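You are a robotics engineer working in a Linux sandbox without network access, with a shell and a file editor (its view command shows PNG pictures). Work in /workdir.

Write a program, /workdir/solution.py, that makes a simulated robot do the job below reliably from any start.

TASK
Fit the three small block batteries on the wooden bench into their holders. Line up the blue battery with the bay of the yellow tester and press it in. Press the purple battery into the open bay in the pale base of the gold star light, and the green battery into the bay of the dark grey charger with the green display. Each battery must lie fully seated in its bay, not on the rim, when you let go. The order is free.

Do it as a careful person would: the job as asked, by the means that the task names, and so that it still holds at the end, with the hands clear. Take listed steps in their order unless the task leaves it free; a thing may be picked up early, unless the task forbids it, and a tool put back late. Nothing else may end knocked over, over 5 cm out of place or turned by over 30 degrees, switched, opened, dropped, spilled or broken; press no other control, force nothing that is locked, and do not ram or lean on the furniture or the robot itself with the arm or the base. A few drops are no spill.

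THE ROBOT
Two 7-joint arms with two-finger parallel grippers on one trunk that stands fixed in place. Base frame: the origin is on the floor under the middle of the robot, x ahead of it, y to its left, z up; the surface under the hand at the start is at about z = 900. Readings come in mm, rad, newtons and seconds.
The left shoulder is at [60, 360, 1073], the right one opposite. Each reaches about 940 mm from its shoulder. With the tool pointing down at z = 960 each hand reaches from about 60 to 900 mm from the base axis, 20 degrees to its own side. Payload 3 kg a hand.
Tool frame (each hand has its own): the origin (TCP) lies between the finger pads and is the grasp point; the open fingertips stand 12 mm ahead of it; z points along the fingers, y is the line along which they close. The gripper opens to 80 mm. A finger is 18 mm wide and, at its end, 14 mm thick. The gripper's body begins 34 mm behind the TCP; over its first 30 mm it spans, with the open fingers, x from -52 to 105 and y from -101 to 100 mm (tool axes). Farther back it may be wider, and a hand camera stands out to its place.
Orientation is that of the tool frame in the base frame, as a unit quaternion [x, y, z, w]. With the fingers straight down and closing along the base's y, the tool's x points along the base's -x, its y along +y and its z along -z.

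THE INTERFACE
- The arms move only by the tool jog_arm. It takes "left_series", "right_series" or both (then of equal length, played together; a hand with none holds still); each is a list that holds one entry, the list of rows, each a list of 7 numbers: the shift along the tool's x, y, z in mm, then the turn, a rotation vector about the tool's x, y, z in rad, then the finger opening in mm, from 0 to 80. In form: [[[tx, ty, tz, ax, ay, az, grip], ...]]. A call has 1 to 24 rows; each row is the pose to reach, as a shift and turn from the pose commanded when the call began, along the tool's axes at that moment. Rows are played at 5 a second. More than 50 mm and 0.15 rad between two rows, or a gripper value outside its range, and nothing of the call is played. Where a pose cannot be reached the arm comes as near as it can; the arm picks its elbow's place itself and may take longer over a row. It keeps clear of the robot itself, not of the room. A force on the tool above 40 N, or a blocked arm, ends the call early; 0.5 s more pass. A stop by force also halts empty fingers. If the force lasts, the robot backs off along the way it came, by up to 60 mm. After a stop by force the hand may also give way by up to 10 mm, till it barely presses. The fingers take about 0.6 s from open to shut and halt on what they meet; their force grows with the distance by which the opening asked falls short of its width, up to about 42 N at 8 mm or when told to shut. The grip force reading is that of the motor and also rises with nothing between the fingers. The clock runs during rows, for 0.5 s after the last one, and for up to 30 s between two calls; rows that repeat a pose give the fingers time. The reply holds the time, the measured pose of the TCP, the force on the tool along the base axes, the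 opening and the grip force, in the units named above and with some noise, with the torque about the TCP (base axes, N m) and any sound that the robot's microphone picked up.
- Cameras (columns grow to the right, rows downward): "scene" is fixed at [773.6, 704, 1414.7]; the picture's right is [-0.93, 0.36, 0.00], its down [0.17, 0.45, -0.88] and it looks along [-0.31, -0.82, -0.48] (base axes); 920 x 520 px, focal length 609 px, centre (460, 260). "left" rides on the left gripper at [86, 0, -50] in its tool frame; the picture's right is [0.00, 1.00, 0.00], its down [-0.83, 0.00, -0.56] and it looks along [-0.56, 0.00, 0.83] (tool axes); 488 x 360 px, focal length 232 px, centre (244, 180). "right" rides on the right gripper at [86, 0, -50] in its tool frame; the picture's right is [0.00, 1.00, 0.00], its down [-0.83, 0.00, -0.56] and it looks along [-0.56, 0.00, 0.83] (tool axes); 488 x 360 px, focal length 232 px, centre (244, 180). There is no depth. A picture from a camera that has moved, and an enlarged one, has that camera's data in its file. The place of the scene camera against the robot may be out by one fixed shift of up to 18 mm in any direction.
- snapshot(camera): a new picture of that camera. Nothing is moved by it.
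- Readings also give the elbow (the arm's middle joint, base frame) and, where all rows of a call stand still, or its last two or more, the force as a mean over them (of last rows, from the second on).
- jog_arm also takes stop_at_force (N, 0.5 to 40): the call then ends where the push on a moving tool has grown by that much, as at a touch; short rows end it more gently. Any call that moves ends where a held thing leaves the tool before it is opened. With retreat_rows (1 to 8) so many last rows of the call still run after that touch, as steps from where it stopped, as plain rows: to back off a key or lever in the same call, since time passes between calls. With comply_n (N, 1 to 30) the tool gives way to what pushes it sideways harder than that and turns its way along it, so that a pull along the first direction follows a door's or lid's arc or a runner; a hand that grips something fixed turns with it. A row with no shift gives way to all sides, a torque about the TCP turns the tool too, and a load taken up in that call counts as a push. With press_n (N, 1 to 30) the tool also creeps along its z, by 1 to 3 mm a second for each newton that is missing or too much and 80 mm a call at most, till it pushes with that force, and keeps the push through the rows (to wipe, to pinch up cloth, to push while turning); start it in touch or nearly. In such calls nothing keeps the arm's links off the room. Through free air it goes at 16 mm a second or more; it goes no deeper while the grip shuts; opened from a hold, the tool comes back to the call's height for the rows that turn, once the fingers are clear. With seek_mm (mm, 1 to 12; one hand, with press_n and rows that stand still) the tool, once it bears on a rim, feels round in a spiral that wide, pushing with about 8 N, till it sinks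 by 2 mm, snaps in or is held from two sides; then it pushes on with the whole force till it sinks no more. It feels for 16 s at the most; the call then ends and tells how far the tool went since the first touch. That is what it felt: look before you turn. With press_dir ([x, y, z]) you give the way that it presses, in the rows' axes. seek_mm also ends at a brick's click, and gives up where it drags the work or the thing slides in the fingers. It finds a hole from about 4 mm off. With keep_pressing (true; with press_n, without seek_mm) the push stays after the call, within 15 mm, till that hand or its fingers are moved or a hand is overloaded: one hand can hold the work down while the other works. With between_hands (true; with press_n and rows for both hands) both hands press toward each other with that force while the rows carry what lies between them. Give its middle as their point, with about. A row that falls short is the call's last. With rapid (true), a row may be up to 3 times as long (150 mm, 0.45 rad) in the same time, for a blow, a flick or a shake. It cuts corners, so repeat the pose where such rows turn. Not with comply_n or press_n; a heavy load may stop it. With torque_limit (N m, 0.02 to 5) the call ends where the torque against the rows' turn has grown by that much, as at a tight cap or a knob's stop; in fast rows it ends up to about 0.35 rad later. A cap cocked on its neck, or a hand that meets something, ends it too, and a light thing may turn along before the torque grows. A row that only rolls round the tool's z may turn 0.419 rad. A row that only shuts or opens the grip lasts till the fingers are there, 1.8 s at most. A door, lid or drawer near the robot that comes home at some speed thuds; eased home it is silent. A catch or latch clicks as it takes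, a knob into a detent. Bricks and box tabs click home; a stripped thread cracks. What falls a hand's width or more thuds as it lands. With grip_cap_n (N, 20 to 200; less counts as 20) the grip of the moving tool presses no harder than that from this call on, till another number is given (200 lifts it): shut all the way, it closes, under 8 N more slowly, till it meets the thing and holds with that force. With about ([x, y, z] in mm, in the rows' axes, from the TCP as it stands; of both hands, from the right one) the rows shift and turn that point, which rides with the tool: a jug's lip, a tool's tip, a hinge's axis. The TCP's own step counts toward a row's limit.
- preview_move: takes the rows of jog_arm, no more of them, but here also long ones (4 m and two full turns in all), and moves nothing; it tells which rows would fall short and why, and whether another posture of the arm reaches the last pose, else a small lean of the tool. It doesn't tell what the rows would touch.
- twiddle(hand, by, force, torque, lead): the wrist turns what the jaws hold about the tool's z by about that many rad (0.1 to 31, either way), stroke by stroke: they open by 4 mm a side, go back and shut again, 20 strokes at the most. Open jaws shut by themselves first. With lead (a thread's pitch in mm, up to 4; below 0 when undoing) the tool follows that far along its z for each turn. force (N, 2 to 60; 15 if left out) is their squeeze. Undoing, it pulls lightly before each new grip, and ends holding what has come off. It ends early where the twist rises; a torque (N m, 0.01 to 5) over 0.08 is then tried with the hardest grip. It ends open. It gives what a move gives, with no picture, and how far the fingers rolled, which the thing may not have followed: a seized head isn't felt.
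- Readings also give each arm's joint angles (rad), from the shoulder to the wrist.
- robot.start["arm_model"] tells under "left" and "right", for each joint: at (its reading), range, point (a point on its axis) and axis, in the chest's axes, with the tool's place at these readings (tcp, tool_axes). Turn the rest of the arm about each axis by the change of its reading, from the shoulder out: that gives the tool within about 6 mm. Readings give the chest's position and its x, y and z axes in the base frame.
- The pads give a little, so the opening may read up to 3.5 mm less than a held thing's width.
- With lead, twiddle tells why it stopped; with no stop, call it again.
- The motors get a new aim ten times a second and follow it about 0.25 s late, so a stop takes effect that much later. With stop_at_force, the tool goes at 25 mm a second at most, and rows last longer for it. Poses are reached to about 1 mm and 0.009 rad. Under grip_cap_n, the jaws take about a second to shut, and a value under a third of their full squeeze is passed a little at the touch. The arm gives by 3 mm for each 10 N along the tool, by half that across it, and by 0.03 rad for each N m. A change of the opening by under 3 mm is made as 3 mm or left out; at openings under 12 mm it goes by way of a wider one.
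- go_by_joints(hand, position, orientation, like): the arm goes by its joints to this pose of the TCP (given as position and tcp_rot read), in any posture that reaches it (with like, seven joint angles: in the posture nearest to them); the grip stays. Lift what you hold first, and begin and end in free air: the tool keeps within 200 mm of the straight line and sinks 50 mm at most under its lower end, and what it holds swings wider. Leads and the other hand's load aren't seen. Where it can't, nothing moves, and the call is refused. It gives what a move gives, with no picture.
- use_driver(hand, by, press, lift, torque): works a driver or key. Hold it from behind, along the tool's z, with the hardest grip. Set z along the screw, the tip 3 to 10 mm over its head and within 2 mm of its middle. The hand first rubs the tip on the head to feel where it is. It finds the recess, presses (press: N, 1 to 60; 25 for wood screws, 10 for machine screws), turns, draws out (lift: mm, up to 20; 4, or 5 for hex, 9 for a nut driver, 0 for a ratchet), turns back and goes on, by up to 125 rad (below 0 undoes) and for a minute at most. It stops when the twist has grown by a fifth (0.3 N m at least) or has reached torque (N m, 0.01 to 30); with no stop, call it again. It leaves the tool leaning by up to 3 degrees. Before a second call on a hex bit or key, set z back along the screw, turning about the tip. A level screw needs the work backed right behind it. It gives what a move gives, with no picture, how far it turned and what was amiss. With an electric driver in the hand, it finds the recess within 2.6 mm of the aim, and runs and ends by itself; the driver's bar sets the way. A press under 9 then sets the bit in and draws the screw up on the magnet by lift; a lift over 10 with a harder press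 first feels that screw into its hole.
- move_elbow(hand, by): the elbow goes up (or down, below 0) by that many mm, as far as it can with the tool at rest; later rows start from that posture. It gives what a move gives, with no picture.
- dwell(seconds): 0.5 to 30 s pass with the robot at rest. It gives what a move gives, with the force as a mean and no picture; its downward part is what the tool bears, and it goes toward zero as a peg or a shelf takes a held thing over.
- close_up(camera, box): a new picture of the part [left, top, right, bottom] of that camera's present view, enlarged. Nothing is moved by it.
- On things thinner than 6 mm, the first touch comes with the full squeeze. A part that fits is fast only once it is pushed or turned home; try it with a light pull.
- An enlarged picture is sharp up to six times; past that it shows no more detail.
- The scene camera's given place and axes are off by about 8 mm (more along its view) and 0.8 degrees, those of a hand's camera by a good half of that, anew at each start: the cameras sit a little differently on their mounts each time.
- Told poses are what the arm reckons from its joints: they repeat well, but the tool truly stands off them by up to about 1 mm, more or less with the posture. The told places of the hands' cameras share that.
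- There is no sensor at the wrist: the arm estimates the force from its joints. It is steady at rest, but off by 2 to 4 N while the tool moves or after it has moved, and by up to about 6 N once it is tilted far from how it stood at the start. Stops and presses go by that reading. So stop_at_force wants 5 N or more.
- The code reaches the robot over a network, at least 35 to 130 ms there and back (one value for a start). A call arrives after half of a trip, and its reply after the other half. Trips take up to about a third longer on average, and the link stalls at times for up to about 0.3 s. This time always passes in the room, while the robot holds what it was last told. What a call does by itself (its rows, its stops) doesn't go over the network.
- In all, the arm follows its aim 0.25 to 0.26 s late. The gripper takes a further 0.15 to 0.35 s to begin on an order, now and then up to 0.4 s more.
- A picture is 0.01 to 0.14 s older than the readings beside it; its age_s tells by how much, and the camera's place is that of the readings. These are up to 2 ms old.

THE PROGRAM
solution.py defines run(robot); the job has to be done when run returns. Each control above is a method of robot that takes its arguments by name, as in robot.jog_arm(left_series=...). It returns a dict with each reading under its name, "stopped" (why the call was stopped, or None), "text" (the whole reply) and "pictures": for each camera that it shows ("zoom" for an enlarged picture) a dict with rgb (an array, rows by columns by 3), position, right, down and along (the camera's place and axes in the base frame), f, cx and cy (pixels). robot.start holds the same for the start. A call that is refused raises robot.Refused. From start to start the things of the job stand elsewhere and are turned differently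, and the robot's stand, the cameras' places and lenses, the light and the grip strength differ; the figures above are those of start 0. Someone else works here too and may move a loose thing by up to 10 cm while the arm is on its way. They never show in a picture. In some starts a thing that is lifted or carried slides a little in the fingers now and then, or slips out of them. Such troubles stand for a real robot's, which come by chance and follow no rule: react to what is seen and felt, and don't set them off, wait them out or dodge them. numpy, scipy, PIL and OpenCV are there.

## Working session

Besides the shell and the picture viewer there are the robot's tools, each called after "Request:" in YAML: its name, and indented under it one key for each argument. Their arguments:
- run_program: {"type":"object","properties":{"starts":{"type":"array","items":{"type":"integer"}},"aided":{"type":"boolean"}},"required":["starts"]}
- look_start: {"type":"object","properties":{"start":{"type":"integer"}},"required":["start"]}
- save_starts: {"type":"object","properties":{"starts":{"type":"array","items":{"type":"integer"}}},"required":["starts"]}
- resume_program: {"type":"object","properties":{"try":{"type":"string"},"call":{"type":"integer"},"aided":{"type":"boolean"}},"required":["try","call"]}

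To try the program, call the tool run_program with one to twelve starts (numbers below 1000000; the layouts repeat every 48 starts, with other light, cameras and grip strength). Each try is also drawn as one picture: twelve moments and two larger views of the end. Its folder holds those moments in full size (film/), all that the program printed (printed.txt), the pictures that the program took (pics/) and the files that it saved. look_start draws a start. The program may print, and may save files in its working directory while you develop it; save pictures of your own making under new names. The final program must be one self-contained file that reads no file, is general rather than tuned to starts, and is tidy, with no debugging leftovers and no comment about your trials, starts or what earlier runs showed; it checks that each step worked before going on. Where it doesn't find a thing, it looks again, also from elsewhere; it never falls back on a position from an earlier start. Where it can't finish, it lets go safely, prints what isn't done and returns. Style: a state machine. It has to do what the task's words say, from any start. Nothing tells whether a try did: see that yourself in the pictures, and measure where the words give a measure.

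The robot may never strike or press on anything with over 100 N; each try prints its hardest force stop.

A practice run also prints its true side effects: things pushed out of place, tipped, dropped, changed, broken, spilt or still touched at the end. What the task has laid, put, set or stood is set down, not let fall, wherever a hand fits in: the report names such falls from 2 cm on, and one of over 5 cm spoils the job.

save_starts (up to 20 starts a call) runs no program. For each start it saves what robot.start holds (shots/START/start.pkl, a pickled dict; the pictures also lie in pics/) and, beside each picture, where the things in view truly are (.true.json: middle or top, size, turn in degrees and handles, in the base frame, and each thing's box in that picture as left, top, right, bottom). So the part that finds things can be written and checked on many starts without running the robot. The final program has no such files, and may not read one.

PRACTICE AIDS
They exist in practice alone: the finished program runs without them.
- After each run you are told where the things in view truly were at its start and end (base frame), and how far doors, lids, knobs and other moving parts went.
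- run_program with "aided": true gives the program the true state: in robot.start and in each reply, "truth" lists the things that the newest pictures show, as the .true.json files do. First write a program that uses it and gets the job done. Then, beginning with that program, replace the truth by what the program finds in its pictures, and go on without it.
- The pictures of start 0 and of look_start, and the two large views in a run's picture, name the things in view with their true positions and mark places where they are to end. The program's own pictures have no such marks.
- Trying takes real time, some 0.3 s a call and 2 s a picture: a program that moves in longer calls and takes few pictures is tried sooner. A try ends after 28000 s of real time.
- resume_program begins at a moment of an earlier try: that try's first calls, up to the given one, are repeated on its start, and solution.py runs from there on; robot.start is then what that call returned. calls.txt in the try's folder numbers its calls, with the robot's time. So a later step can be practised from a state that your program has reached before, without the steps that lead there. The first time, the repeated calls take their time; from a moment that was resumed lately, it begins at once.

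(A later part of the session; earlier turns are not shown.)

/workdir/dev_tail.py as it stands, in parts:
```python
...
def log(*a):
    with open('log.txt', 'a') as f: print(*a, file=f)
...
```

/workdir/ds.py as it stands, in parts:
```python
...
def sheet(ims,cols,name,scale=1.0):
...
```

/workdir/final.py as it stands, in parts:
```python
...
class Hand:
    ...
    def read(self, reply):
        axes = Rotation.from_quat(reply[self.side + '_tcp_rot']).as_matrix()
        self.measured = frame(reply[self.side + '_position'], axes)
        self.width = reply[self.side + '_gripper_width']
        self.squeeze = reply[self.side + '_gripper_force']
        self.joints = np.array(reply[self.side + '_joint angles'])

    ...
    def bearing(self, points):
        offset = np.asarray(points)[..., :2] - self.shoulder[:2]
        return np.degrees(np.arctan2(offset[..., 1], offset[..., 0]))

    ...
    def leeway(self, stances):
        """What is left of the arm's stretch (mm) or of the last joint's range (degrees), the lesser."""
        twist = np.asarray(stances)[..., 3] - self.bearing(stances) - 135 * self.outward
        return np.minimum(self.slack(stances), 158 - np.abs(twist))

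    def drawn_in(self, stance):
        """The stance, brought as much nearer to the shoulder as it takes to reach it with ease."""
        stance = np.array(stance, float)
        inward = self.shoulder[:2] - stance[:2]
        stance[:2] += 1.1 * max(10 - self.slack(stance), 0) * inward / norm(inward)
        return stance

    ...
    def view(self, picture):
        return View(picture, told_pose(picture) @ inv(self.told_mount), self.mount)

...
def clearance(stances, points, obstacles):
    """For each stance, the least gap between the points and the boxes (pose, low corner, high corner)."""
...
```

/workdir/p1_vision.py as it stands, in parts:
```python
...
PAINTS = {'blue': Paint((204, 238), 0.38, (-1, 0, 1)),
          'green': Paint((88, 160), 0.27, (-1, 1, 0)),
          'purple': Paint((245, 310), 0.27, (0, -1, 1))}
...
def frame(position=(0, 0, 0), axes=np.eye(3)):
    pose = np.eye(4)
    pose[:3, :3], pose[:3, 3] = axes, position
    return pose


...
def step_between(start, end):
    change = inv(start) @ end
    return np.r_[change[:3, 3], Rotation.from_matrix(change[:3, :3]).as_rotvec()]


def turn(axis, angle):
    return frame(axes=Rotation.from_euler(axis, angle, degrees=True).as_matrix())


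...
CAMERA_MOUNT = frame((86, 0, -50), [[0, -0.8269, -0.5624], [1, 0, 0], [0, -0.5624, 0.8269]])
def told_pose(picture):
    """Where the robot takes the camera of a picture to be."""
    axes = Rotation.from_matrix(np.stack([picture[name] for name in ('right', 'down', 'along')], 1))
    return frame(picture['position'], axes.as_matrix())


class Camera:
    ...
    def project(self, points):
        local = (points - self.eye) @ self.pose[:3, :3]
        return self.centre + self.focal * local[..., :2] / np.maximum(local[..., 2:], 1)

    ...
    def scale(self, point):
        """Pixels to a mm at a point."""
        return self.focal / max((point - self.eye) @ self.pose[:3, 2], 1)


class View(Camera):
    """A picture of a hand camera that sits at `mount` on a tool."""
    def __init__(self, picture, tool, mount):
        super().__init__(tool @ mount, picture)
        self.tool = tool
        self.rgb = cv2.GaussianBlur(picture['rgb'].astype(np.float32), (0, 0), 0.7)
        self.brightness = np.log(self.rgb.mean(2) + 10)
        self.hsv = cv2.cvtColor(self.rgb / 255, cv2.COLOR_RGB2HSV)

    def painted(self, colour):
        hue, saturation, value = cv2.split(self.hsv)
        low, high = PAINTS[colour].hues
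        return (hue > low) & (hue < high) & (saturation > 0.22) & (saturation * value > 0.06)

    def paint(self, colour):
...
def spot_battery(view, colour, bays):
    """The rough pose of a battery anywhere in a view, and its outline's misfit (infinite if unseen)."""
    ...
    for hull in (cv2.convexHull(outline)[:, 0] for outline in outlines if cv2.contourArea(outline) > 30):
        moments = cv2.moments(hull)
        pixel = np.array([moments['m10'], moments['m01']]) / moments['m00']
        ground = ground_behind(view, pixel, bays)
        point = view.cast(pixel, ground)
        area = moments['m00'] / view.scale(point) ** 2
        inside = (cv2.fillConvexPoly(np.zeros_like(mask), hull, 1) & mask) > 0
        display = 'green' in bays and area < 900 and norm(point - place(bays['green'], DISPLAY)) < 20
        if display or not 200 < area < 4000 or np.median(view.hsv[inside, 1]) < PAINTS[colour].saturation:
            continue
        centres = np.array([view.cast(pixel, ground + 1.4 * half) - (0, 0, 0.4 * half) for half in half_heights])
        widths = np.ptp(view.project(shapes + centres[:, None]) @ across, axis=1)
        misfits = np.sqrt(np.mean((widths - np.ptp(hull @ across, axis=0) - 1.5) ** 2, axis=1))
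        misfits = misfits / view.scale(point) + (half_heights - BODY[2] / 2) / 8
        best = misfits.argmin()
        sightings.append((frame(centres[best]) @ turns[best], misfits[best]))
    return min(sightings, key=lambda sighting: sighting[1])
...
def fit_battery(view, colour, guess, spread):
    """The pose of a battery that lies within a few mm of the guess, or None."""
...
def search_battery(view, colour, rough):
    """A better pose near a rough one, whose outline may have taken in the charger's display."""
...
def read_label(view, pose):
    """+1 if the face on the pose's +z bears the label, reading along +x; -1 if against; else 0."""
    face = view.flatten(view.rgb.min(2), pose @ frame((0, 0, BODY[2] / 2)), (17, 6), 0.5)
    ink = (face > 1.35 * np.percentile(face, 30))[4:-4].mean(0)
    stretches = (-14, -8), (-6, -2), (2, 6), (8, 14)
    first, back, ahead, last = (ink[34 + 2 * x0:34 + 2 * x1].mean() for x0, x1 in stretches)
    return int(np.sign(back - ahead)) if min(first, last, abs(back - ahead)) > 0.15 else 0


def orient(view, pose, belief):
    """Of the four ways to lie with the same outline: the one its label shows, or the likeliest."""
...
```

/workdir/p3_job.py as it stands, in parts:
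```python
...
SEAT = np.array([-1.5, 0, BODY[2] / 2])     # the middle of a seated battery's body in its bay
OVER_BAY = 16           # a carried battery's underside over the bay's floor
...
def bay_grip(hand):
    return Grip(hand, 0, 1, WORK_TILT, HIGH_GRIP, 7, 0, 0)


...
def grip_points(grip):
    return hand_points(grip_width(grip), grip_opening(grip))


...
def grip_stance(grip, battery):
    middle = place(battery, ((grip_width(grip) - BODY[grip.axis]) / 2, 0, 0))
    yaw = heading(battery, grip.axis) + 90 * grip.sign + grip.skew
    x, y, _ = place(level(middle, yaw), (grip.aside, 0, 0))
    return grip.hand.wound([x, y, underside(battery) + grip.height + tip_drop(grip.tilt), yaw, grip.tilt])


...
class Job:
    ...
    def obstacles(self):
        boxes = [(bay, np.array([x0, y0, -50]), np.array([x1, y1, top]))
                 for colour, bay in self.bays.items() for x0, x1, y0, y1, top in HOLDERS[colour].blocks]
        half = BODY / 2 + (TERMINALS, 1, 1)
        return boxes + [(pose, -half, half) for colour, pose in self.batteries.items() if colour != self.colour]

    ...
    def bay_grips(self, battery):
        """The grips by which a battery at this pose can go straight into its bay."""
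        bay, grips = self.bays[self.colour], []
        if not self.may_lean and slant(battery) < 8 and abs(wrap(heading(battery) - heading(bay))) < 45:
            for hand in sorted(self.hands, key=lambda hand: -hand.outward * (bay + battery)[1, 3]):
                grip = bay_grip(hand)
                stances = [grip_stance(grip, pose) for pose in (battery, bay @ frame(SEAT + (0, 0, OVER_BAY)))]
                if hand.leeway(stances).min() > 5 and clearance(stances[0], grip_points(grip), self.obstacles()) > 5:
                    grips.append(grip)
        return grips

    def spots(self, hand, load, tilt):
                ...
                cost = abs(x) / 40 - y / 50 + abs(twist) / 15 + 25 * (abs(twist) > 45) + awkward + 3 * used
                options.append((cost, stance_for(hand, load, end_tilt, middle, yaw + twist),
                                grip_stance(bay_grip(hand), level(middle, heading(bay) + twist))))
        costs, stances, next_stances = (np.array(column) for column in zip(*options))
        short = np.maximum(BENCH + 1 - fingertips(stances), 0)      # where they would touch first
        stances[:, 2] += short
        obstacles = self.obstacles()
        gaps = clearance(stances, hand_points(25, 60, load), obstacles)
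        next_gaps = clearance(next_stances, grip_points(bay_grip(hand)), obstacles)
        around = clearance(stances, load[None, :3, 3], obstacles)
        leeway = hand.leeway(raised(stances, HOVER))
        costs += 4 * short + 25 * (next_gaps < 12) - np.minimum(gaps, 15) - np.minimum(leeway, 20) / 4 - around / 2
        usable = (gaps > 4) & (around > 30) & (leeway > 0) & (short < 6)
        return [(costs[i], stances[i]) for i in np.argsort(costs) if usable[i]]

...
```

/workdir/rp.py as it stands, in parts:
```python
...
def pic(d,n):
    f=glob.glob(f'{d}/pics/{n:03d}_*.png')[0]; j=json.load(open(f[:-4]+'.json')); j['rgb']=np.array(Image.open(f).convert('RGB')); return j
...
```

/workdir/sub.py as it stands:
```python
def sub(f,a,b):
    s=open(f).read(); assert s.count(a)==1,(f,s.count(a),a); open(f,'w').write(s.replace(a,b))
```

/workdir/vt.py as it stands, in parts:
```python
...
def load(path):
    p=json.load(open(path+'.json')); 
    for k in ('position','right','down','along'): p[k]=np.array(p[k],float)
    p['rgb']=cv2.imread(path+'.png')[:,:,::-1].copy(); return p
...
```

```bash
cd /workdir && cat rp.py; ls; python - <<'E'
import glob,re
import numpy as np
rows=[]
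for f in glob.glob('runs/0[23]*/log.txt'):
    L=open(f).read().splitlines()
    for i,l in enumerate(L):
        if l.startswith('== carry'):
            w=l.split(); side=w[3]
            a,b=re.findall(r'\[([^\]]*)\]',l)
            s=np.array(a.split(),float); j=np.array(b.split(),float)
            sg=1 if side=='left' else -1
            d=s[:2]-(60,360*sg); 
            rows.append((np.hypot(*d), sg*(s[3]-np.degrees(np.arctan2(d[1],d[0]))), s[2], np.abs(j[[2,4]]).max(), f[5:17], side, j))
rows.sort(key=lambda r:r[0])
print(len(rows))
for r in rows[:45]: print('%4.0f %5.0f %4.0f %.1f'%r[:4], *r[4:])
E
```

```text
# helpers: load pictures of a run
import json,glob,numpy as np,cv2,os
from PIL import Image
from final import *
np.set_printoptions(precision=1,suppress=True,linewidth=190)
def pic(d,n):
    f=glob.glob(f'{d}/pics/{n:03d}_*.png')[0]; j=json.load(open(f[:-4]+'.json')); j['rgb']=np.array(Image.open(f).convert('RGB')); return j
def draw(view,pose,edges,im=None,col=(255,0,0)):
    im=np.clip(view.rgb,0,255).astype(np.uint8).copy() if im is None else im
    for e in view.project(place(pose,edges[:,:2])): cv2.line(im,tuple((e[0]*16).astype(int)),tuple((e[1]*16).astype(int)),col,1,cv2.LINE_AA,4)
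    return im
__pycache__
build.sh
collect.py
dev_tail.py
ds.py
final.py
final_031.py
fitdev.py
insl.py
kin.py
lay.py
lib0.py
lib1.py
mont.py
mrun.py
p1_vision.py
p2_motion.py
p3_job.bak
p3_job.py
pics
ps.py
rp.py
runs
shots
sm.py
solution.py
start0
sub.py
t1.py
t10.py
t11.py
t12.py
t13.py
t14.py
t15.py
t16.py
t17.py
t18.py
t19.py
t2.py
t20.py
t21.py
t22.py
t23.py
t24.py
t25.py
t26.py
t27.py
t28.py
t29.py
t3.py
t30.py
t4.py
t5.py
t6.py
t7.py
t8.py
t9.py
tab.py
v
vis.py
vt.py
x_drop.py
x_drop2.py
x_geom.py
x_ins.py
x_press.py
x_roll.py
x_skew.py
x_touch.py
zstat.py
552
 493    16  927 1.7 025_start35/ left [-1.5 -0.5  1.7  2.7 -0.6 -0.5 -2.1]
 497    36  927 1.6 028_start26/ right [-1.7 -0.6  1.6  2.7 -0.4 -0.2 -1.8]
 528    39  927 1.6 033_start340 right [-0.3  0.1  0.3  2.4 -1.6  0.5 -1. ]
 531   -15  927 2.2 033_start345 right [ 2.5 -0.3 -2.2  2.7 -0.1 -0.4 -3.5]
 532    11  927 2.1 033_start351 left [-1.9 -0.3  2.1  2.7 -0.2 -0.4 -2.6]
 543    -4  926 2.4 033_start336 left [ 2.6 -0.3 -2.4  2.6  0.3 -0.4 -3.6]
 543    -4  927 1.0 033_start336 left [ 0.9  0.4 -1.   2.5 -0.8 -0.6 -2.4]
 545     7  926 2.1 024_start26/ left [-2.1 -0.4  2.1  2.6 -0.5 -0.4 -2.4]
 552    13  926 2.1 033_start335 left [-0.3  0.2  0.4  2.3 -2.1  0.2 -1. ]
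 559    16  926 2.0 030_start302 left [-0.6  0.3  0.8  2.3 -2.   0.3 -1.1]
 560    17  926 1.9 029_start26/ left [-0.8  0.4  1.1  2.3 -1.9  0.4 -1.2]
 560    16  926 2.0 029_start302 left [-0.7  0.3  0.9  2.3 -2.   0.3 -1.2]
 561    16  926 2.0 027_start26/ left [-0.8  0.4  1.   2.3 -2.   0.4 -1.2]
 562     1  928 0.1 024_start26/ right [ 0.1  0.2 -0.1  2.6 -0.  -0.4 -3.1]
 568     2  927 2.1 029_start26/ right [ 1.8 -0.6 -1.9  2.3 -2.1  0.4 -1.5]
 569    -1  927 0.1 029_start302 right [-0.1  0.3  0.1  2.5  0.  -0.4 -3.2]
 569    48  926 1.5 027_start26/ left [-0.3  0.3  0.8  2.3 -1.5  0.7 -1. ]
 570     1  927 0.8 033_start336 right [ 0.7  0.4 -0.8  2.5 -0.6 -0.4 -2.5]
 571   -10  926 2.3 032_start324 left [ 2.5 -0.4 -2.3  2.5  0.2 -0.4 -3.6]
 572   -10  926 2.3 032_start324 left [ 2.5 -0.4 -2.3  2.5  0.1 -0.4 -3.6]
 576    21  926 1.9 029_start302 left [ 0.9  0.3 -0.6  2.2 -1.9  0.1 -1. ]
 578    11  926 2.1 028_start301 right [-0.2  0.3  0.3  2.2 -2.1  0.1 -1. ]
 579    -4  926 2.1 027_start5/l right [ 1.7 -0.8 -1.9  2.3 -2.1  0.4 -1.8]
 579    21  926 1.9 028_start26/ left [-0.5  0.3  0.8  2.3 -1.9  0.4 -1.2]
 581    21  927 1.9 032_start327 left [-1.7 -0.6  1.9  2.4 -0.8 -0.3 -1.8]
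 581    26  927 1.7 029_start300 right [-0.2  0.3  0.6  2.3 -1.7  0.4 -1.2]
 581     5  926 2.2 028_start17/ left [-0.4  0.3  0.4  2.2 -2.2  0.1 -1. ]
 582    22  954 1.7 027_start26/ left [-0.4  0.2  0.8  2.3 -1.7  0.3 -1.3]
 583    -9  927 2.6 030_start302 right [ 2.8 -0.3 -2.6  2.5 -0.1 -0.3 -3.4]
 584   -11  927 2.6 029_start302 right [ 2.8 -0.3 -2.6  2.5 -0.2 -0.3 -3.3]
 584    -9  927 2.4 029_start302 right [ 2.7 -0.4 -2.4  2.5  0.1 -0.3 -3.6]
 584   -11  927 2.6 029_start302 right [ 2.8 -0.3 -2.6  2.5 -0.2 -0.3 -3.3]
 584   -10  927 2.4 030_start302 right [ 2.7 -0.4 -2.4  2.5  0.2 -0.4 -3.6]
 584    61  927 1.3 032_start329 right [-0.1  0.3  0.7  2.2 -1.3  0.9 -1. ]
 585   -10  927 2.6 029_start302 right [ 2.8 -0.3 -2.6  2.5 -0.1 -0.3 -3.3]
 585   -11  926 2.6 029_start302 right [ 2.8 -0.3 -2.6  2.5 -0.1 -0.3 -3.3]
 585   -11  927 2.6 029_start302 right [ 2.8 -0.3 -2.6  2.5 -0.2 -0.3 -3.3]
 585   -11  927 2.6 029_start302 right [ 2.8 -0.3 -2.6  2.5 -0.2 -0.3 -3.3]
 585   -10  927 2.6 029_start302 right [ 2.8 -0.3 -2.6  2.5 -0.1 -0.3 -3.3]
 585   -11  927 2.5 029_start302 right [ 2.7 -0.3 -2.5  2.5 -0.1 -0.3 -3.4]
 586   -11  927 2.6 029_start302 right [ 2.8 -0.3 -2.6  2.5 -0.1 -0.3 -3.4]
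 586   -15  927 2.5 029_start302 right [ 2.7 -0.4 -2.5  2.5 -0.3 -0.3 -3.3]
 586   -13  927 2.5 029_start302 right [ 2.7 -0.4 -2.5  2.5 -0.2 -0.3 -3.4]
 586   -15  927 2.5 029_start302 right [ 2.6 -0.4 -2.5  2.5 -0.2 -0.3 -3.4]
 586   -13  927 2.5 029_start302 right [ 2.7 -0.4 -2.5  2.5 -0.2 -0.3 -3.4]
```

```bash
cd /workdir && python - <<'E'
from rp import *; from ds import sheet
d='runs/033_start340'
ims=[cv2.resize(pic(d,n)['rgb'],(340,250),interpolation=cv2.INTER_AREA) for n in (265,285,364,365,368,408,426,430)]
sheet(ims,4,'a.png')
for n in (265,285,364,365,368,407,408,426,430,434):
    p=pic(d,n); v=View(p,told_pose(p)@inv(CAMERA_MOUNT),CAMERA_MOUNT)
    c=v.project(np.array([571.,-382,912])); r=int(8*v.scale(np.array([571.,-382,912]))); x,y=c.astype(int)
    if not(0<x<488 and 0<y<360): print(n,'out'); continue
    m=v.painted('purple'); h=v.hsv[max(y-3*r,0):y+3*r,max(x-3*r,0):x+3*r].reshape(-1,3); h=h[(h[:,0]>240)&(h[:,0]<330)&(h[:,1]>.1)]
    print(n,m.sum(),len(h),np.round(np.percentile(h,[10,50,90],axis=0).T,2).tolist() if len(h) else None,spot_battery(v,'purple',{})[1])
E
```

```text
265 655 1152 [[299.57, 300.0, 304.3], [0.15, 0.22, 0.24], [0.95, 0.99, 1.0]] inf
285 out
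364 1155 1265 [[292.99, 296.3, 302.05], [0.19, 0.3, 0.32], [0.91, 0.99, 1.0]] 2.001652640171087
365 6079 10732 [[299.39, 300.0, 300.39], [0.18, 0.22, 0.25], [0.97, 1.0, 1.0]] inf
368 959 1217 [[299.54, 300.01, 306.38], [0.16, 0.23, 0.26], [0.95, 0.99, 1.0]] inf
407 1119 1250 [[295.73, 298.79, 301.58], [0.18, 0.29, 0.31], [0.93, 0.99, 1.0]] 2.1300801167948276
408 10660 11124 [[290.07, 294.62, 298.74], [0.23, 0.3, 0.33], [0.95, 1.0, 1.0]] 2.8685828893758925
426 10179 10916 [[296.42, 299.99, 300.28], [0.21, 0.26, 0.29], [0.97, 1.0, 1.0]] inf
430 7013 10888 [[299.0, 300.0, 300.35], [0.18, 0.23, 0.26], [0.97, 1.0, 1.0]] inf
434 10660 10977 [[293.1, 299.86, 300.22], [0.23, 0.28, 0.32], [0.96, 1.0, 1.0]] 2.7684458237450293
```

View /workdir/v/a.png

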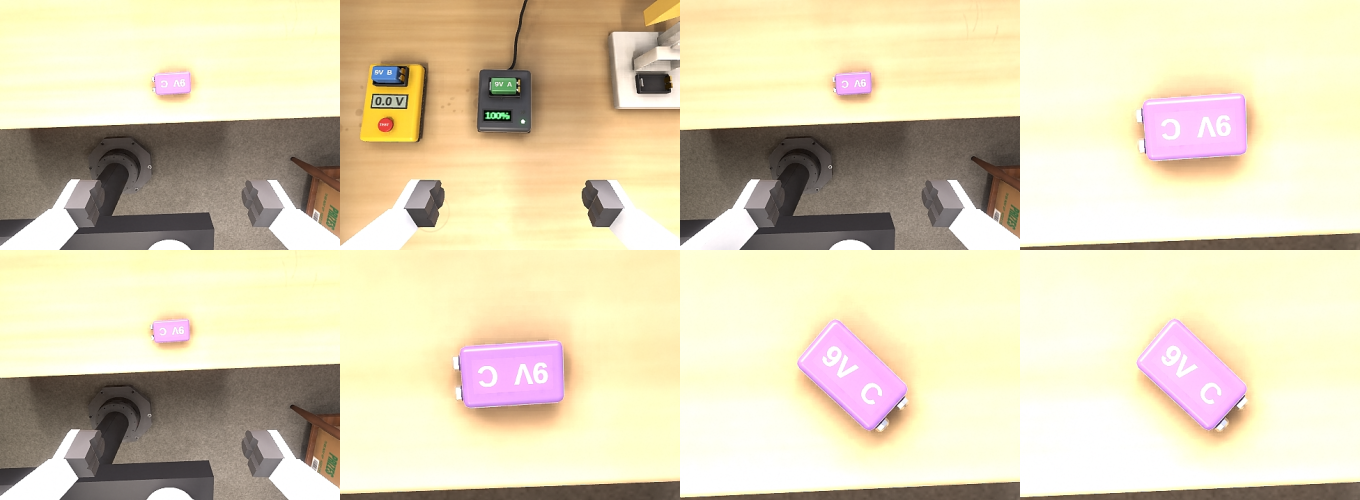

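```bash
cd /workdir && cat > t31.py <<'E'
# data set: pairs (wide, zoom) of the looks from above, with reference poses
from rp import *
import pickle
from multiprocessing import Pool
def V(p): return View(p,told_pose(p)@inv(CAMERA_MOUNT),CAMERA_MOUNT)
def one(d):
    out=[]; fs=sorted(glob.glob(d+'/pics/*.json'))
    for a,f in zip(fs,fs[1:]):
        if 'zoom' not in f or 'zoom' in a: continue
        j=json.load(open(f)); T=told_pose(j)@inv(CAMERA_MOUNT); tilt=np.degrees(np.arctan2(T[2,0],-T[2,2]))
        if abs(tilt-20)>3: continue
        n=int(os.path.basename(f).split('_')[0]); m=int(os.path.basename(a).split('_')[0]); v=V(pic(d,n))
        for c in PAINTS:
            r,mis=spot_battery(v,c,{})
            if r is not None and mis<4 and norm(v.project(r[:3,3])-(244,180))<60:
                r=search_battery(v,c,r); b=fit_battery(v,c,r,[20,20,10,.05,.05,.3])
                if b is None: continue
                b=orient(v,b,b); mask=v.painted(c)
                wood=(v.hsv[...,0]>15)&(v.hsv[...,0]<65)
                out.append(dict(d=d,n=n,m=m,c=c,pose=b,rgb=np.median(v.rgb[mask],0),wood=np.median(v.rgb[wood],0),label=read_label(v,b)))
    return out
if __name__=='__main__':
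    R=sum(Pool(2).map(one,sorted(glob.glob('runs/03[0-3]_*'))),[])
    pickle.dump(R,open('looks.pkl','wb'))
    for c in PAINTS:
        S=sorted([r for r in R if r['c']==c],key=lambda r:-r['rgb'].sum()); print(c,len(S),'no label',sum(r['label']!=1 for r in S))
        for r in S[:5]+[S[len(S)//2]]+S[-2:]: print('  ',r['d'][5:],r['n'],r['rgb'].round(),r['wood'].round(),np.round(cv2.cvtColor(np.float32([[r['rgb']/255]]),cv2.COLOR_RGB2HSV)[0,0],2).tolist().__repr__()[:60],r['label'])
E
time python t31.py
```

```text
blue 110 no label 0
   032_start325 26 [ 93. 158. 247.] [230. 202. 159.] [214.72000122070312, 0.6299999952316284, 0.9700000286102295] 1
   033_start346 28 [ 92. 154. 244.] [226. 189. 143.] [215.30999755859375, 0.6200000047683716, 0.9599999785423279] 1
   030_start305 27 [ 87. 144. 223.] [226. 193. 148.] [214.67999267578125, 0.6100000143051147, 0.8700000047683716] 1
   030_start306 29 [ 79. 133. 213.] [185. 156. 114.] [216.02999877929688, 0.6299999952316284, 0.8299999833106995] 1
   032_start322 23 [ 75. 127. 208.] [207. 176. 137.] [216.47000122070312, 0.6399999856948853, 0.8100000023841858] 1
   033_start336 35 [ 53.  86. 136.] [142. 119.  88.] [216.55999755859375, 0.6100000143051147, 0.5299999713897705] 1
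   032_start319 54 [34. 55. 93.] [90. 72. 54.] [218.22000122070312, 0.6399999856948853, 0.36000001430511475 1
   032_start319 28 [29. 48. 80.] [82. 65. 48.] [218.02999877929688, 0.6399999856948853, 0.3100000023841858] 1
green 87 no label 0
   031_start313 109 [124. 227. 142.] [255. 226. 177.] [130.4199981689453, 0.44999998807907104, 0.8899999856948853] 1
   032_start319 113 [114. 223. 140.] [253. 231. 184.] [134.33999633789062, 0.49000000953674316, 0.8700000047683716 1
   030_start302 89 [116. 217. 132.] [253. 219. 169.] [129.66000366210938, 0.4699999988079071, 0.8500000238418579] 1
   030_start302 273 [115. 214. 130.] [254. 224. 173.] [129.47000122070312, 0.4699999988079071, 0.8399999737739563] 1
   033_start333 95 [111. 213. 128.] [245. 217. 164.] [130.0800018310547, 0.47999998927116394, 0.8399999737739563] 1
   032_start320 279 [ 87. 172. 104.] [195. 173. 135.] [132.05999755859375, 0.49000000953674316, 0.6800000071525574 1
   033_start346 89 [ 63. 115.  69.] [132. 107.  78.] [126.69000244140625, 0.44999998807907104, 0.4499999880790710 1
   032_start331 107 [ 56. 105.  61.] [132. 108.  78.] [127.0999984741211, 0.4699999988079071, 0.4099999964237213] 1
purple 84 no label 0
   033_start340 434 [254. 182. 255.] [255. 255. 206.] [299.2300109863281, 0.28999999165534973, 1.0] 1
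   033_start340 471 [252. 179. 255.] [255. 255. 213.] [297.8399963378906, 0.30000001192092896, 1.0] 1
   033_start340 408 [245. 175. 255.] [255. 251. 195.] [293.1199951171875, 0.3100000023841858, 1.0] 1
   032_start329 128 [218. 162. 254.] [254. 237. 192.] [276.3900146484375, 0.36000001430511475, 1.0] 1
   033_start339 141 [208. 156. 254.] [254. 236. 187.] [271.9599914550781, 0.3799999952316284, 1.0] 1
   033_start348 139 [168. 118. 207.] [228. 189. 140.] [273.8999938964844, 0.4300000071525574, 0.8100000023841858] 1
   032_start330 140 [126.  89. 160.] [171. 145. 111.] [271.1099853515625, 0.4399999976158142, 0.6299999952316284] 1
   030_start304 178 [ 90.  64. 114.] [131. 108.  79.] [271.4700012207031, 0.4399999976158142, 0.44999998807907104] 1
real	0m15.773s
user	0m28.036s
sys	0m1.723s
```

```bash
cd /workdir && python - <<'E'
import glob,re
import numpy as np, cv2
rows=[]
for f in glob.glob('runs/0[23]*/log.txt'):
    L=open(f).read().splitlines()
    for i,l in enumerate(L):
        if l.startswith('== carry'):
            w=l.split(); side=w[3]
            a,b=re.findall(r'\[([^\]]*)\]',l)
            s=np.array(a.split(),float); j=np.array(b.split(),float)
            sg=1 if side=='left' else -1
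            d=s[:2]-(60,360*sg)
            nxt=next((x for x in L[i+1:] if 'PREVIEW' not in x),'')
            if s[2]<940: rows.append((np.hypot(*d), sg*(s[3]-np.degrees(np.arctan2(d[1],d[0]))), np.abs(j[[2,4]]).max(),'NoWay' in nxt, abs(j[0])>2.2))
im=np.full((520,900,3),255,np.uint8)
X=lambda d:int((d-480)*2.2); Y=lambda a:int(380-a*4)
for d in range(500,880,50): cv2.line(im,(X(d),0),(X(d),520),(220,220,220)); cv2.putText(im,str(d),(X(d),510),0,.5,(0,0,0))
for a in range(-30,91,15): cv2.line(im,(0,Y(a)),(900,Y(a)),(220,220,220)); cv2.putText(im,str(a),(0,Y(a)),0,.5,(0,0,0))
for d,a,t,nw,j1 in rows: cv2.circle(im,(X(d),Y(a)),7 if nw else 4,(0,0,255) if j1 else (0,160,255) if t>1.8 else (0,180,0) if t>1.1 else (120,120,120),1 if nw else -1)
cv2.imwrite('v/a.png',im)
E
```

```text
(no output)
```

View /workdir/v/a.png

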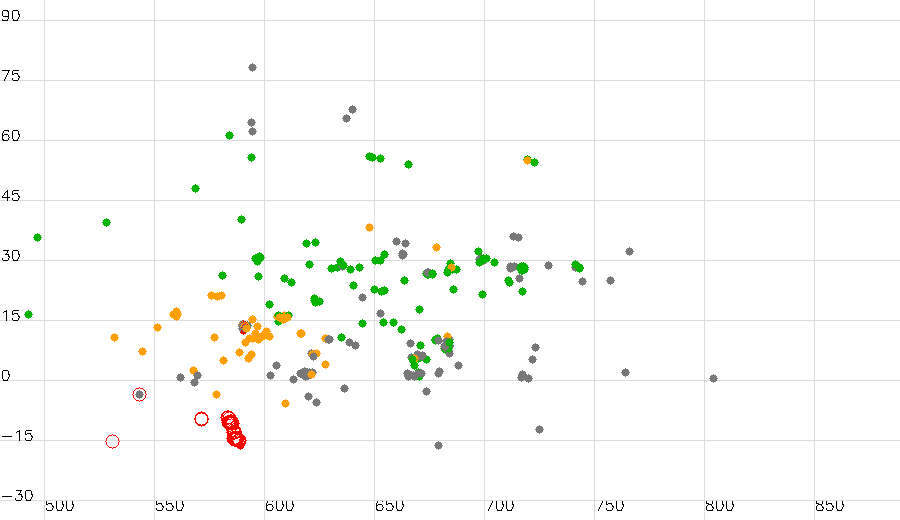

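```bash
cd /workdir && cp final.py old_final.py && python - <<'E'
from sub import sub
sub('p1_vision.py', """        self.hsv = cv2.cvtColor(self.rgb / 255, cv2.COLOR_RGB2HSV)

    def painted(self, colour):
        hue, saturation, value = cv2.split(self.hsv)
        low, high = PAINTS[colour].hues
        return (hue > low) & (hue < high) & (saturation > 0.22) & (saturation * value > 0.06)
""", """        self.hue, saturation, self.value = cv2.split(cv2.cvtColor(self.rgb / 255, cv2.COLOR_RGB2HSV))
        self.glare = np.clip((self.value - 0.92) / 0.05, 0, 1)      # it pales paint and turns blue to cyan
        self.saturation = saturation * (1 + self.glare)

    def painted(self, colour):
        low, high = PAINTS[colour].hues
        vivid = (self.saturation > 0.22) & (self.saturation * self.value > 0.06)
        return vivid & (self.hue > low - 20 * self.glare * (colour == 'blue')) & (self.hue < high)
""")
sub('p1_vision.py', "np.median(view.hsv[inside, 1])", "np.median(view.saturation[inside])")
sub('p1_vision.py', """    ink = (face > 1.35 * np.percentile(face, 30))[4:-4].mean(0)
""", """    ground = np.percentile(face, 30)
    ink = (face > min(1.35 * ground, (ground + 255) / 2))[4:-4].mean(0)
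""")
sub('p2_motion.py', """    def drawn_in(self, stance):""", """    def cramped(self, stances):
        \"\"\"Whether a leaning hand is turned inward so near the shoulder that the arm would wind up.\"\"\"
        near = norm(stances[..., :2] - self.shoulder[:2], axis=-1) < 610
        return near & (self.outward * (self.bearing(stances) - stances[..., 3]) > 2)

    def drawn_in(self, stance):""")
sub('p3_job.py', """                stances = [grip_stance(grip, pose) for pose in (battery, bay @ frame(SEAT + (0, 0, OVER_BAY)))]
                if hand.leeway(stances).min() > 5 and clearance(stances[0], grip_points(grip), self.obstacles()) > 5:
""", """                here, there = (grip_stance(grip, pose) for pose in (battery, bay @ frame(SEAT + (0, 0, OVER_BAY))))
                in_reach = hand.leeway([here, there]).min() > 5 and not hand.cramped(here)
                if in_reach and clearance(here, grip_points(grip), self.obstacles()) > 5:
""")
sub('p3_job.py', """        next_gaps = clearance(next_stances, grip_points(bay_grip(hand)), obstacles)
""", """        tight = hand.cramped(next_stances) | (clearance(next_stances, grip_points(bay_grip(hand)), obstacles) < 12)
""")
sub('p3_job.py', "25 * (next_gaps < 12)", "25 * tight")
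E
sh build.sh; cat > t32.py <<'E'
# overexposure test, old against new
from rp import *
import pickle, final as new, old_final as old
from multiprocessing import Pool
R=pickle.load(open('looks.pkl','rb'))[::3]
def test(M,r,gain):
    def V(n):
        p=pic(r['d'],n); p['rgb']=np.clip(p['rgb']*gain,0,255).astype(np.uint8); return M.View(p,told_pose(p)@inv(CAMERA_MOUNT),CAMERA_MOUNT)
    c=r['c']; w,_=M.spot_battery(V(r['m']),c,{})
    if w is None or norm((w-r['pose'])[:2,3])>8: return 'wide'
    v=V(r['n']); g,_=M.spot_battery(v,c,{})
    if g is None: return 'zoom'
    g=M.search_battery(v,c,g); b=M.fit_battery(v,c,g,[20,20,10,.05,.05,.3])
    if b is None: return 'fit'
    b=M.orient(v,b,b@turn('z',180)); s=step_between(r['pose'],b)
    return 'label' if norm(s[3:])>.2 else 'off' if norm(s[:2])>1.2 or abs(s[2])>3.5 else 'ok'
REF={'blue':(0,137/235),'green':(0,160/235),'purple':(1,197/235)}
def one(r):
    k,ratio=REF[r['c']]
    return [[test(M,r,1 if lv==0 else lv*ratio/r['rgb'][k]) for M in (old,new)] for lv in (0,200,235,255,270)]
if __name__=='__main__':
    O=Pool(2).map(one,R)
    for c in PAINTS:
        for i,lv in enumerate((0,200,235,255,270)):
            print(c,lv,*[dict(Counter(o[i][m] for o,r in zip(O,R) if r['c']==c)) for m in (0,1)])
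E
time python t32.py
```

```text
blue 0 {'ok': 39} {'ok': 39}
blue 200 {'ok': 31, 'fit': 7, 'off': 1} {'ok': 38, 'off': 1}
blue 235 {'fit': 13, 'ok': 2, 'zoom': 7, 'wide': 15, 'label': 2} {'off': 8, 'ok': 30, 'fit': 1}
blue 255 {'fit': 2, 'wide': 24, 'zoom': 10, 'ok': 1, 'label': 2} {'off': 6, 'ok': 18, 'wide': 3, 'fit': 9, 'label': 3}
blue 270 {'wide': 34, 'zoom': 3, 'label': 1, 'fit': 1} {'fit': 23, 'ok': 6, 'wide': 5, 'zoom': 3, 'label': 2}
green 0 {'ok': 31} {'ok': 31}
green 200 {'ok': 31} {'ok': 31}
green 235 {'ok': 30, 'off': 1} {'ok': 30, 'off': 1}
green 255 {'ok': 29, 'off': 2} {'ok': 29, 'off': 2}
green 270 {'ok': 27, 'off': 2, 'fit': 1, 'wide': 1} {'ok': 29, 'off': 2}
purple 0 {'ok': 24} {'ok': 24}
purple 200 {'ok': 24} {'ok': 24}
purple 235 {'zoom': 17, 'wide': 7} {'ok': 23, 'off': 1}
purple 255 {'wide': 17, 'zoom': 7} {'ok': 22, 'wide': 1, 'off': 1}
purple 270 {'wide': 22, 'zoom': 2} {'zoom': 11, 'ok': 7, 'wide': 3, 'fit': 2, 'off': 1}
real	0m44.124s
user	1m15.128s
sys	0m10.296s
```

```bash
cd /workdir && cat > t33.py <<'E'
# false sightings, old against new, on all wide views
from rp import *
import final as new, old_final as old
from multiprocessing import Pool
def one(f):
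    d=os.path.dirname(os.path.dirname(f)); n=int(os.path.basename(f).split('_')[0]); out=[]
    if n==0: return out
    p0=pic(d,n)
    for gain in (1,1.25):
        p=dict(p0); p['rgb']=np.clip(p0['rgb']*float(gain),0,255).astype(np.uint8)
        vs=[M.View(p,told_pose(p)@inv(CAMERA_MOUNT),CAMERA_MOUNT) for M in (old,new)]
        for c in PAINTS:
            (a,ma),(b,mb)=[M.spot_battery(v,c,{}) for M,v in zip((old,new),vs)]
            if (a is None)!=(b is None) or a is not None and norm((a-b)[:2,3])>6:
                out.append((gain,c,d[5:],n,None if a is None else a[:2,3].round(),round(ma,1),None if b is None else b[:2,3].round(),round(mb,1)))
    return out
if __name__=='__main__':
    F=[f for f in sorted(glob.glob('runs/03[0-3]_*/pics/*.png')) if 'left' in f or 'right' in f]
    O=sum(Pool(2).map(one,F),[]); print(len(F),len(O))
    for o in sorted(O,key=lambda o:o[:3])[:70]: print(*o)
E
time python t33.py
```

```text
608 28
1 purple 033_start340 265 None inf [ 574. -385.] 1.4
1 purple 033_start340 278 None inf [ 569. -386.] 1.8
1 purple 033_start340 305 None inf [ 575. -385.] 1.7
1 purple 033_start340 318 None inf [ 568. -387.] 2.3
1 purple 033_start340 344 None inf [ 575. -384.] 1.9
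1 purple 033_start340 368 None inf [ 575. -384.] 1.4
1 purple 033_start340 387 None inf [ 574. -385.] 1.4
1 purple 033_start340 450 None inf [ 589. -374.] 1.6
1.25 blue 032_start325 16 [559. -96.] 14.3 None inf
1.25 green 030_start302 17 [732. -33.] 2.5 [ 630. -219.] 1.5
1.25 purple 031_start309 34 [ 501. -205.] 6.9 [ 496. -217.] 1.8
1.25 purple 032_start329 127 None inf [ 545. -395.] 1.3
1.25 purple 033_start333 6 None inf [574. -74.] 14.2
1.25 purple 033_start333 17 [ 566. -101.] 6.8 [557. -90.] 6.7
1.25 purple 033_start333 120 [564. -79.] 4.6 [555. -90.] 2.2
1.25 purple 033_start340 16 [ 576. -377.] 5.2 [ 568. -387.] 2.6
1.25 purple 033_start340 341 None inf [ 571. -389.] 2.3
1.25 purple 033_start340 344 None inf [ 570. -393.] 3.8
1.25 purple 033_start340 357 [ 577. -377.] 5.9 None inf
1.25 purple 033_start340 364 None inf [ 575. -385.] 2.4
1.25 purple 033_start340 368 None inf [ 571. -393.] 3.8
1.25 purple 033_start340 381 [ 577. -378.] 5.2 [ 569. -387.] 2.6
1.25 purple 033_start340 425 None inf [ 574. -386.] 2.3
1.25 purple 033_start340 429 None inf [ 575. -386.] 2.5
1.25 purple 033_start340 466 None inf [ 591. -374.] 2.6
1.25 purple 033_start340 470 None inf [ 591. -374.] 2.4
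1.25 purple 033_start348 59 [609. -93.] 8.0 [605. -97.] 5.0
1.25 purple 033_start348 74 [609. -86.] 19.1 [609. -94.] 6.8
real	0m17.413s
user	0m28.420s
sys	0m5.522s
```

```bash
cd /workdir && cat t26.py | head -50
```

```text
# offline: does repeated laying out converge to the bay grip, from any lie and any (wrong) belief?
from t20 import *
from multiprocessing import Pool
SYM=[frame()]+[turn(a,180) for a in 'xyz']
def settle(P):
    k=np.abs(P[2,:3]).argmax(); u=P[:3,k]*np.sign(P[2,k]); ax=np.cross(u,[0,0,1]); a=np.arccos(np.clip(u[2],-1,1))
    Rm=Rotation.from_rotvec(ax/max(norm(ax),1e-9)*a).as_matrix()@P[:3,:3]
    return frame([*P[:2,3],900+BODY[k]/2],Rm)
def one(a):
    seed=a; rng=np.random.default_rng(seed)
    t=rng.choice([803,853,903]),rng.choice([150,200,250]); J=job(t); c=rng.choice(list(HOLDERS)); J.colour=c
    while True:
        lie=[turn('x',90),turn('x',-90),turn('x',180),turn('y',90),turn('y',-90),frame()][rng.choice(6,p=[.25,.25,.25,.075,.075,.1])]
        p=place(J.bays[c],(rng.uniform(-150,150),rng.uniform(-260,-60),0))
        T=settle(level(p,rng.uniform(-180,180))@lie)
        if gap(J,level(T[:3,3],0))>15: break
    B=T@SYM[rng.integers(4)]; hist=[]
    for n in range(12):
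        ways=[T@s for s in SYM]
        B=T if T[2,2]>0.7 else min([w for w in ways if w[2,2]<=0.7],key=lambda w:norm(step_between(B,w)[3:]))
        J.batteries={c:B}; J.hand=J.hand_for(B[:3,3])
        for h in J.hands: h.stance=h.rest
        J.load=None
        hist.append((B[:2,3].round().tolist(),np.round(B[:3,2],1).tolist(),round(heading(B))))
        pl=next((pl for pl in J.plans() if J.can_do(*pl)),None)
        if pl is None: return seed,t,c,'noplan',hist
        g,spot=pl
        if spot is None: return seed,t,c,n,hist
        J.hand=g.hand; st=grip_stance(g,B); g.hand.stance=st; J.load=inv(tool_pose(st))@as_gripped(g,B)
        for _,s in J.spots(g.hand,J.load,st[4])[:8]:
            try: J.route(raised(s,12)); break
            except NoWay: pass
        else: return seed,t,c,'noway',hist
        N=settle(tool_pose(s)@J.load); T=N@inv(B)@T; B=N
        if hasattr(J,'laid'): J.laid.append((c,N[:3,3]))
    return seed,t,c,'loop',hist
if __name__=='__main__':
    R=Pool(2).map(one,range(int(sys.argv[1])),chunksize=2)
    print(Counter(r[3] for r in R))
    for r in [r for r in R if not isinstance(r[3],int) or r[3]>5][:8]: print(r[:4],r[4][-4:])
```

Request:
run_program:
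  starts: [340,345,324,302]

```text
start 340: the program ran to its end; ended at 561 s after 312 calls; force stops 0; side effects: none; picture: runs/034_start340/film.png
truly, at the start (base frame, mm): rechargeable battery middle [734.0, 306.0, 908.0], turned 94.0 degrees; battery tester bay top [853.0, 200.0, 930.0], turned -90.0 degrees; rechargeable battery middle [572.0, -382.0, 908.0], turned 91.0 degrees; star light battery bay top [843.0, -295.0, 922.0], turned -90.0 degrees; rechargeable battery middle [623.0, 61.0, 908.0], turned -120.0 degrees; battery charger bay top [830.0, -10.0, 932.0], turned -90.0 degrees; battery tester test key middle [762.0, 200.0, 931.0], slid to -0.0 (shut 0.0, open 2.0); battery tester middle [808.0, 200.0, 921.0], turned -90.0 degrees; battery charger middle [810.0, -10.0, 922.0], turned -90.0 degrees; bubble machine power switch middle [938.0, 460.0, 1103.0], slid to -0.0 (shut 0.0, open 2.0); bubble wand wheel middle [873.0, 520.0, 1060.0], turned to 0.0 degrees (shut 0.0, open 360.0)
truly, at the end (base frame, mm): rechargeable battery middle [854.0, 198.0, 939.0], turned -90.0 degrees; battery tester bay top [853.0, 198.0, 930.0], turned -91.0 degrees; rechargeable battery middle [844.0, -296.0, 931.0], turned -90.0 degrees; star light battery bay top [843.0, -296.0, 922.0], turned -90.0 degrees; rechargeable battery middle [831.0, -13.0, 941.0], turned -90.0 degrees; battery charger bay top [831.0, -13.0, 932.0], turned -92.0 degrees; bubble mix beaker middle [618.0, 600.0, 970.0], turned 180.0 degrees; battery tester test key middle [763.0, 199.0, 931.0], slid to -0.0 (shut 0.0, open 2.0)
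truly, parts that move: battery tester test key slides from 0 (shut) to 2 (open) mm: -0 at the start, -0 to -0 on the way, -0 at the end; bubble machine power switch slides from 0 (shut) to 2 (open) mm: -0 at the start, -0 to -0 on the way, -0 at the end; bubble wand wheel turns from 0 (shut) to 360 (open) degrees: 0 at the start, 0 to 0 on the way, 0 at the end; hire bench first drawer slides from 0 (shut) to 320 (open) mm: 0 at the start, 0 to 0 on the way, 0 at the end; star light battery lid turns from 0 (shut) to 85 (open) degrees: 85 at the start, 85 to 85 on the way, 85 at the end; star marquee light power switch slides from 0 (shut) to 2 (open) mm: -0 at the start, -0 to -0 on the way, -0 at the end; hire bench second drawer slides from 0 (shut) to 320 (open) mm: 0 at the start, 0 to 0 on the way, 0 at the end; mirror ball globe turns from 0 (shut) to 360 (open) degrees: -0 at the start, -0 to -0 on the way, -0 at the end
The blue battery slipped out of the fingers; looking for it.
The blue battery slipped out of the fingers; looking for it.
The blue battery slipped out of the fingers; looking for it.
The blue battery slipped out of the fingers; looking for it.
The purple battery slipped out of the fingers; looking for it.
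The purple battery slipped out of the fingers; looking for it.

start 345: the program ran to its end; ended at 678 s after 369 calls; force stops 0; side effects: none; picture: runs/034_start345/film.png
truly, at the start (base frame, mm): rechargeable battery middle [573.0, 57.0, 908.0], turned -173.0 degrees; battery tester bay top [853.0, 200.0, 930.0], turned -90.0 degrees; rechargeable battery middle [558.0, -173.0, 908.0], turned -54.0 degrees; star light battery bay top [843.0, -295.0, 922.0], turned -90.0 degrees; rechargeable battery middle [665.0, 105.0, 908.0], turned -58.0 degrees; battery charger bay top [830.0, -10.0, 932.0], turned -90.0 degrees; battery tester test key middle [762.0, 200.0, 931.0], slid to -0.0 (shut 0.0, open 2.0); battery tester middle [808.0, 200.0, 921.0], turned -90.0 degrees; star marquee light middle [878.0, -330.0, 1075.0], turned -90.0 degrees; star light battery lid middle [880.0, -295.0, 954.0], turned to 85.0 degrees (shut 0.0, open 85.0); battery charger middle [810.0, -10.0, 922.0], turned -90.0 degrees; star marquee light power switch middle [833.0, -390.0, 923.0], slid to -0.0 (shut 0.0, open 2.0); hire bench first drawer middle [701.0, 392.0, 797.0], slid to 0.0 (shut 0.0, open 320.0); bubble mix beaker middle [618.0, 600.0, 970.0], turned 180.0 degrees
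truly, at the end (base frame, mm): rechargeable battery middle [853.0, 198.0, 939.0], turned -91.0 degrees; battery tester bay top [853.0, 198.0, 930.0], turned -91.0 degrees; rechargeable battery middle [844.0, -297.0, 931.0], turned -90.0 degrees; star light battery bay top [843.0, -296.0, 922.0], turned -90.0 degrees; rechargeable battery middle [830.0, -12.0, 941.0], turned -90.0 degrees; battery charger bay top [831.0, -12.0, 932.0], turned -91.0 degrees; bubble mix beaker middle [618.0, 600.0, 970.0], turned 180.0 degrees; battery tester test key middle [762.0, 199.0, 931.0], slid to -0.0 (shut 0.0, open 2.0)
truly, parts that move: battery tester test key slides from 0 (shut) to 2 (open) mm: -0 at the start, -0 to -0 on the way, -0 at the end; star light battery lid turns from 0 (shut) to 85 (open) degrees: 85 at the start, 85 to 85 on the way, 85 at the end; star marquee light power switch slides from 0 (shut) to 2 (open) mm: -0 at the start, -0 to -0 on the way, -0 at the end; hire bench first drawer slides from 0 (shut) to 320 (open) mm: 0 at the start, 0 to 0 on the way, 0 at the end; bubble machine power switch slides from 0 (shut) to 2 (open) mm: -0 at the start, -0 to -0 on the way, -0 at the end; bubble wand wheel turns from 0 (shut) to 360 (open) degrees: 0 at the start, 0 to 0 on the way, 0 at the end; hire bench second drawer slides from 0 (shut) to 320 (open) mm: 0 at the start, 0 to 0 on the way, 0 at the end
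The blue battery slipped out of the fingers; looking for it.
The purple battery slipped out of the fingers; looking for it.
The purple battery slipped out of the fingers; looking for it.
The purple battery slipped out of the fingers; looking for it.

start 324: the program ran to its end; ended at 272 s after 149 calls; force stops 0; side effects: none; picture: runs/034_start324/film.png
truly, at the start (base frame, mm): rechargeable battery middle [625.0, 287.0, 908.0], turned -107.0 degrees; battery tester bay top [853.0, 200.0, 930.0], turned -90.0 degrees; rechargeable battery middle [650.0, -7.0, 908.0], turned 85.0 degrees; star light battery bay top [843.0, -295.0, 922.0], turned -90.0 degrees; rechargeable battery middle [691.0, -126.0, 908.0], turned -67.0 degrees; battery charger bay top [830.0, -10.0, 932.0], turned -90.0 degrees; battery tester test key middle [762.0, 200.0, 931.0], slid to -0.0 (shut 0.0, open 2.0); battery tester middle [808.0, 200.0, 921.0], turned -90.0 degrees; star marquee light middle [878.0, -330.0, 1075.0], turned -90.0 degrees; star light battery lid middle [880.0, -295.0, 954.0], turned to 85.0 degrees (shut 0.0, open 85.0); battery charger middle [810.0, -10.0, 922.0], turned -90.0 degrees
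truly, at the end (base frame, mm): rechargeable battery middle [853.0, 198.0, 939.0], turned -91.0 degrees; battery tester bay top [853.0, 198.0, 930.0], turned -91.0 degrees; rechargeable battery middle [843.0, -297.0, 931.0], turned -90.0 degrees; star light battery bay top [843.0, -296.0, 922.0], turned -90.0 degrees; rechargeable battery middle [832.0, -12.0, 941.0], turned -91.0 degrees; battery charger bay top [831.0, -12.0, 932.0], turned -91.0 degrees; bubble mix beaker middle [618.0, 600.0, 970.0], turned 180.0 degrees; battery tester test key middle [762.0, 199.0, 931.0], slid to -0.0 (shut 0.0, open 2.0)
truly, parts that move: battery tester test key slides from 0 (shut) to 2 (open) mm: -0 at the start, -0 to -0 on the way, -0 at the end; star light battery lid turns from 0 (shut) to 85 (open) degrees: 85 at the start, 85 to 85 on the way, 85 at the end; bubble machine power switch slides from 0 (shut) to 2 (open) mm: -0 at the start, -0 to -0 on the way, -0 at the end; bubble wand wheel turns from 0 (shut) to 360 (open) degrees: 0 at the start, 0 to 0 on the way, 0 at the end; hire bench first drawer slides from 0 (shut) to 320 (open) mm: 0 at the start, 0 to 0 on the way, 0 at the end; star marquee light power switch slides from 0 (shut) to 2 (open) mm: -0 at the start, -0 to -0 on the way, -0 at the end; hire bench second drawer slides from 0 (shut) to 320 (open) mm: 0 at the start, 0 to 0 on the way, 0 at the end

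start 302: the program ran to its end; ended at 331 s after 176 calls; force stops 0; side effects: none; picture: runs/034_start302/film.png
truly, at the start (base frame, mm): rechargeable battery middle [648.0, 254.0, 908.0], turned 8.0 degrees; battery tester bay top [803.0, 150.0, 930.0], turned -90.0 degrees; rechargeable battery middle [679.0, -477.0, 908.0], turned 71.0 degrees; star light battery bay top [793.0, -345.0, 922.0], turned -90.0 degrees; rechargeable battery middle [627.0, -223.0, 908.0], turned -67.0 degrees; battery charger bay top [780.0, -60.0, 932.0], turned -90.0 degrees; battery tester test key middle [712.0, 150.0, 931.0], slid to -0.0 (shut 0.0, open 2.0); battery tester middle [758.0, 150.0, 921.0], turned -90.0 degrees; star marquee light middle [828.0, -380.0, 1075.0], turned -90.0 degrees; star light battery lid middle [831.0, -345.0, 954.0], turned to 85.0 degrees (shut 0.0, open 85.0); star marquee light power switch middle [783.0, -440.0, 923.0], slid to -0.0 (shut 0.0, open 2.0); battery charger middle [760.0, -60.0, 922.0], turned -90.0 degrees; bubble machine power switch middle [888.0, 410.0, 1103.0], slid to -0.0 (shut 0.0, open 2.0); hire bench second drawer middle [651.0, -193.0, 797.0], slid to 0.0 (shut 0.0, open 320.0); bubble wand wheel middle [823.0, 470.0, 1060.0], turned to 0.0 degrees (shut 0.0, open 360.0)
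truly, at the end (base frame, mm): rechargeable battery middle [804.0, 148.0, 939.0], turned -90.0 degrees; battery tester bay top [803.0, 148.0, 930.0], turned -91.0 degrees; rechargeable battery middle [793.0, -346.0, 931.0], turned -90.0 degrees; star light battery bay top [793.0, -346.0, 922.0], turned -90.0 degrees; rechargeable battery middle [780.0, -61.0, 941.0], turned -90.0 degrees; battery charger bay top [780.0, -60.0, 932.0], turned -90.0 degrees; bubble mix beaker middle [568.0, 550.0, 970.0], turned 180.0 degrees; bubble wand wheel middle [823.0, 470.0, 1060.0], turned to 0.0 degrees (shut 0.0, open 360.0); bubble feed cup middle [793.0, 470.0, 951.0], turned -180.0 degrees; star marquee light power switch middle [783.0, -441.0, 923.0], slid to -0.0 (shut 0.0, open 2.0); battery tester test key middle [712.0, 150.0, 931.0], slid to -0.0 (shut 0.0, open 2.0); hire bench first drawer middle [651.0, 342.0, 797.0], slid to 0.0 (shut 0.0, open 320.0); star marquee light middle [828.0, -381.0, 1075.0], turned -90.0 degrees; bubble machine power switch middle [888.0, 410.0, 1103.0], slid to -0.0 (shut 0.0, open 2.0); star light battery lid middle [830.0, -346.0, 954.0], turned to 85.0 degrees (shut 0.0, open 85.0)
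truly, parts that move: battery tester test key slides from 0 (shut) to 2 (open) mm: -0 at the start, -0 to -0 on the way, -0 at the end; star light battery lid turns from 0 (shut) to 85 (open) degrees: 85 at the start, 85 to 85 on the way, 85 at the end; star marquee light power switch slides from 0 (shut) to 2 (open) mm: -0 at the start, -0 to -0 on the way, -0 at the end; bubble machine power switch slides from 0 (shut) to 2 (open) mm: -0 at the start, -0 to -0 on the way, -0 at the end; hire bench second drawer slides from 0 (shut) to 320 (open) mm: 0 at the start, 0 to 0 on the way, 0 at the end; bubble wand wheel turns from 0 (shut) to 360 (open) degrees: 0 at the start, 0 to 0 on the way, 0 at the end; hire bench first drawer slides from 0 (shut) to 320 (open) mm: 0 at the start, 0 to 0 on the way, 0 at the end
```

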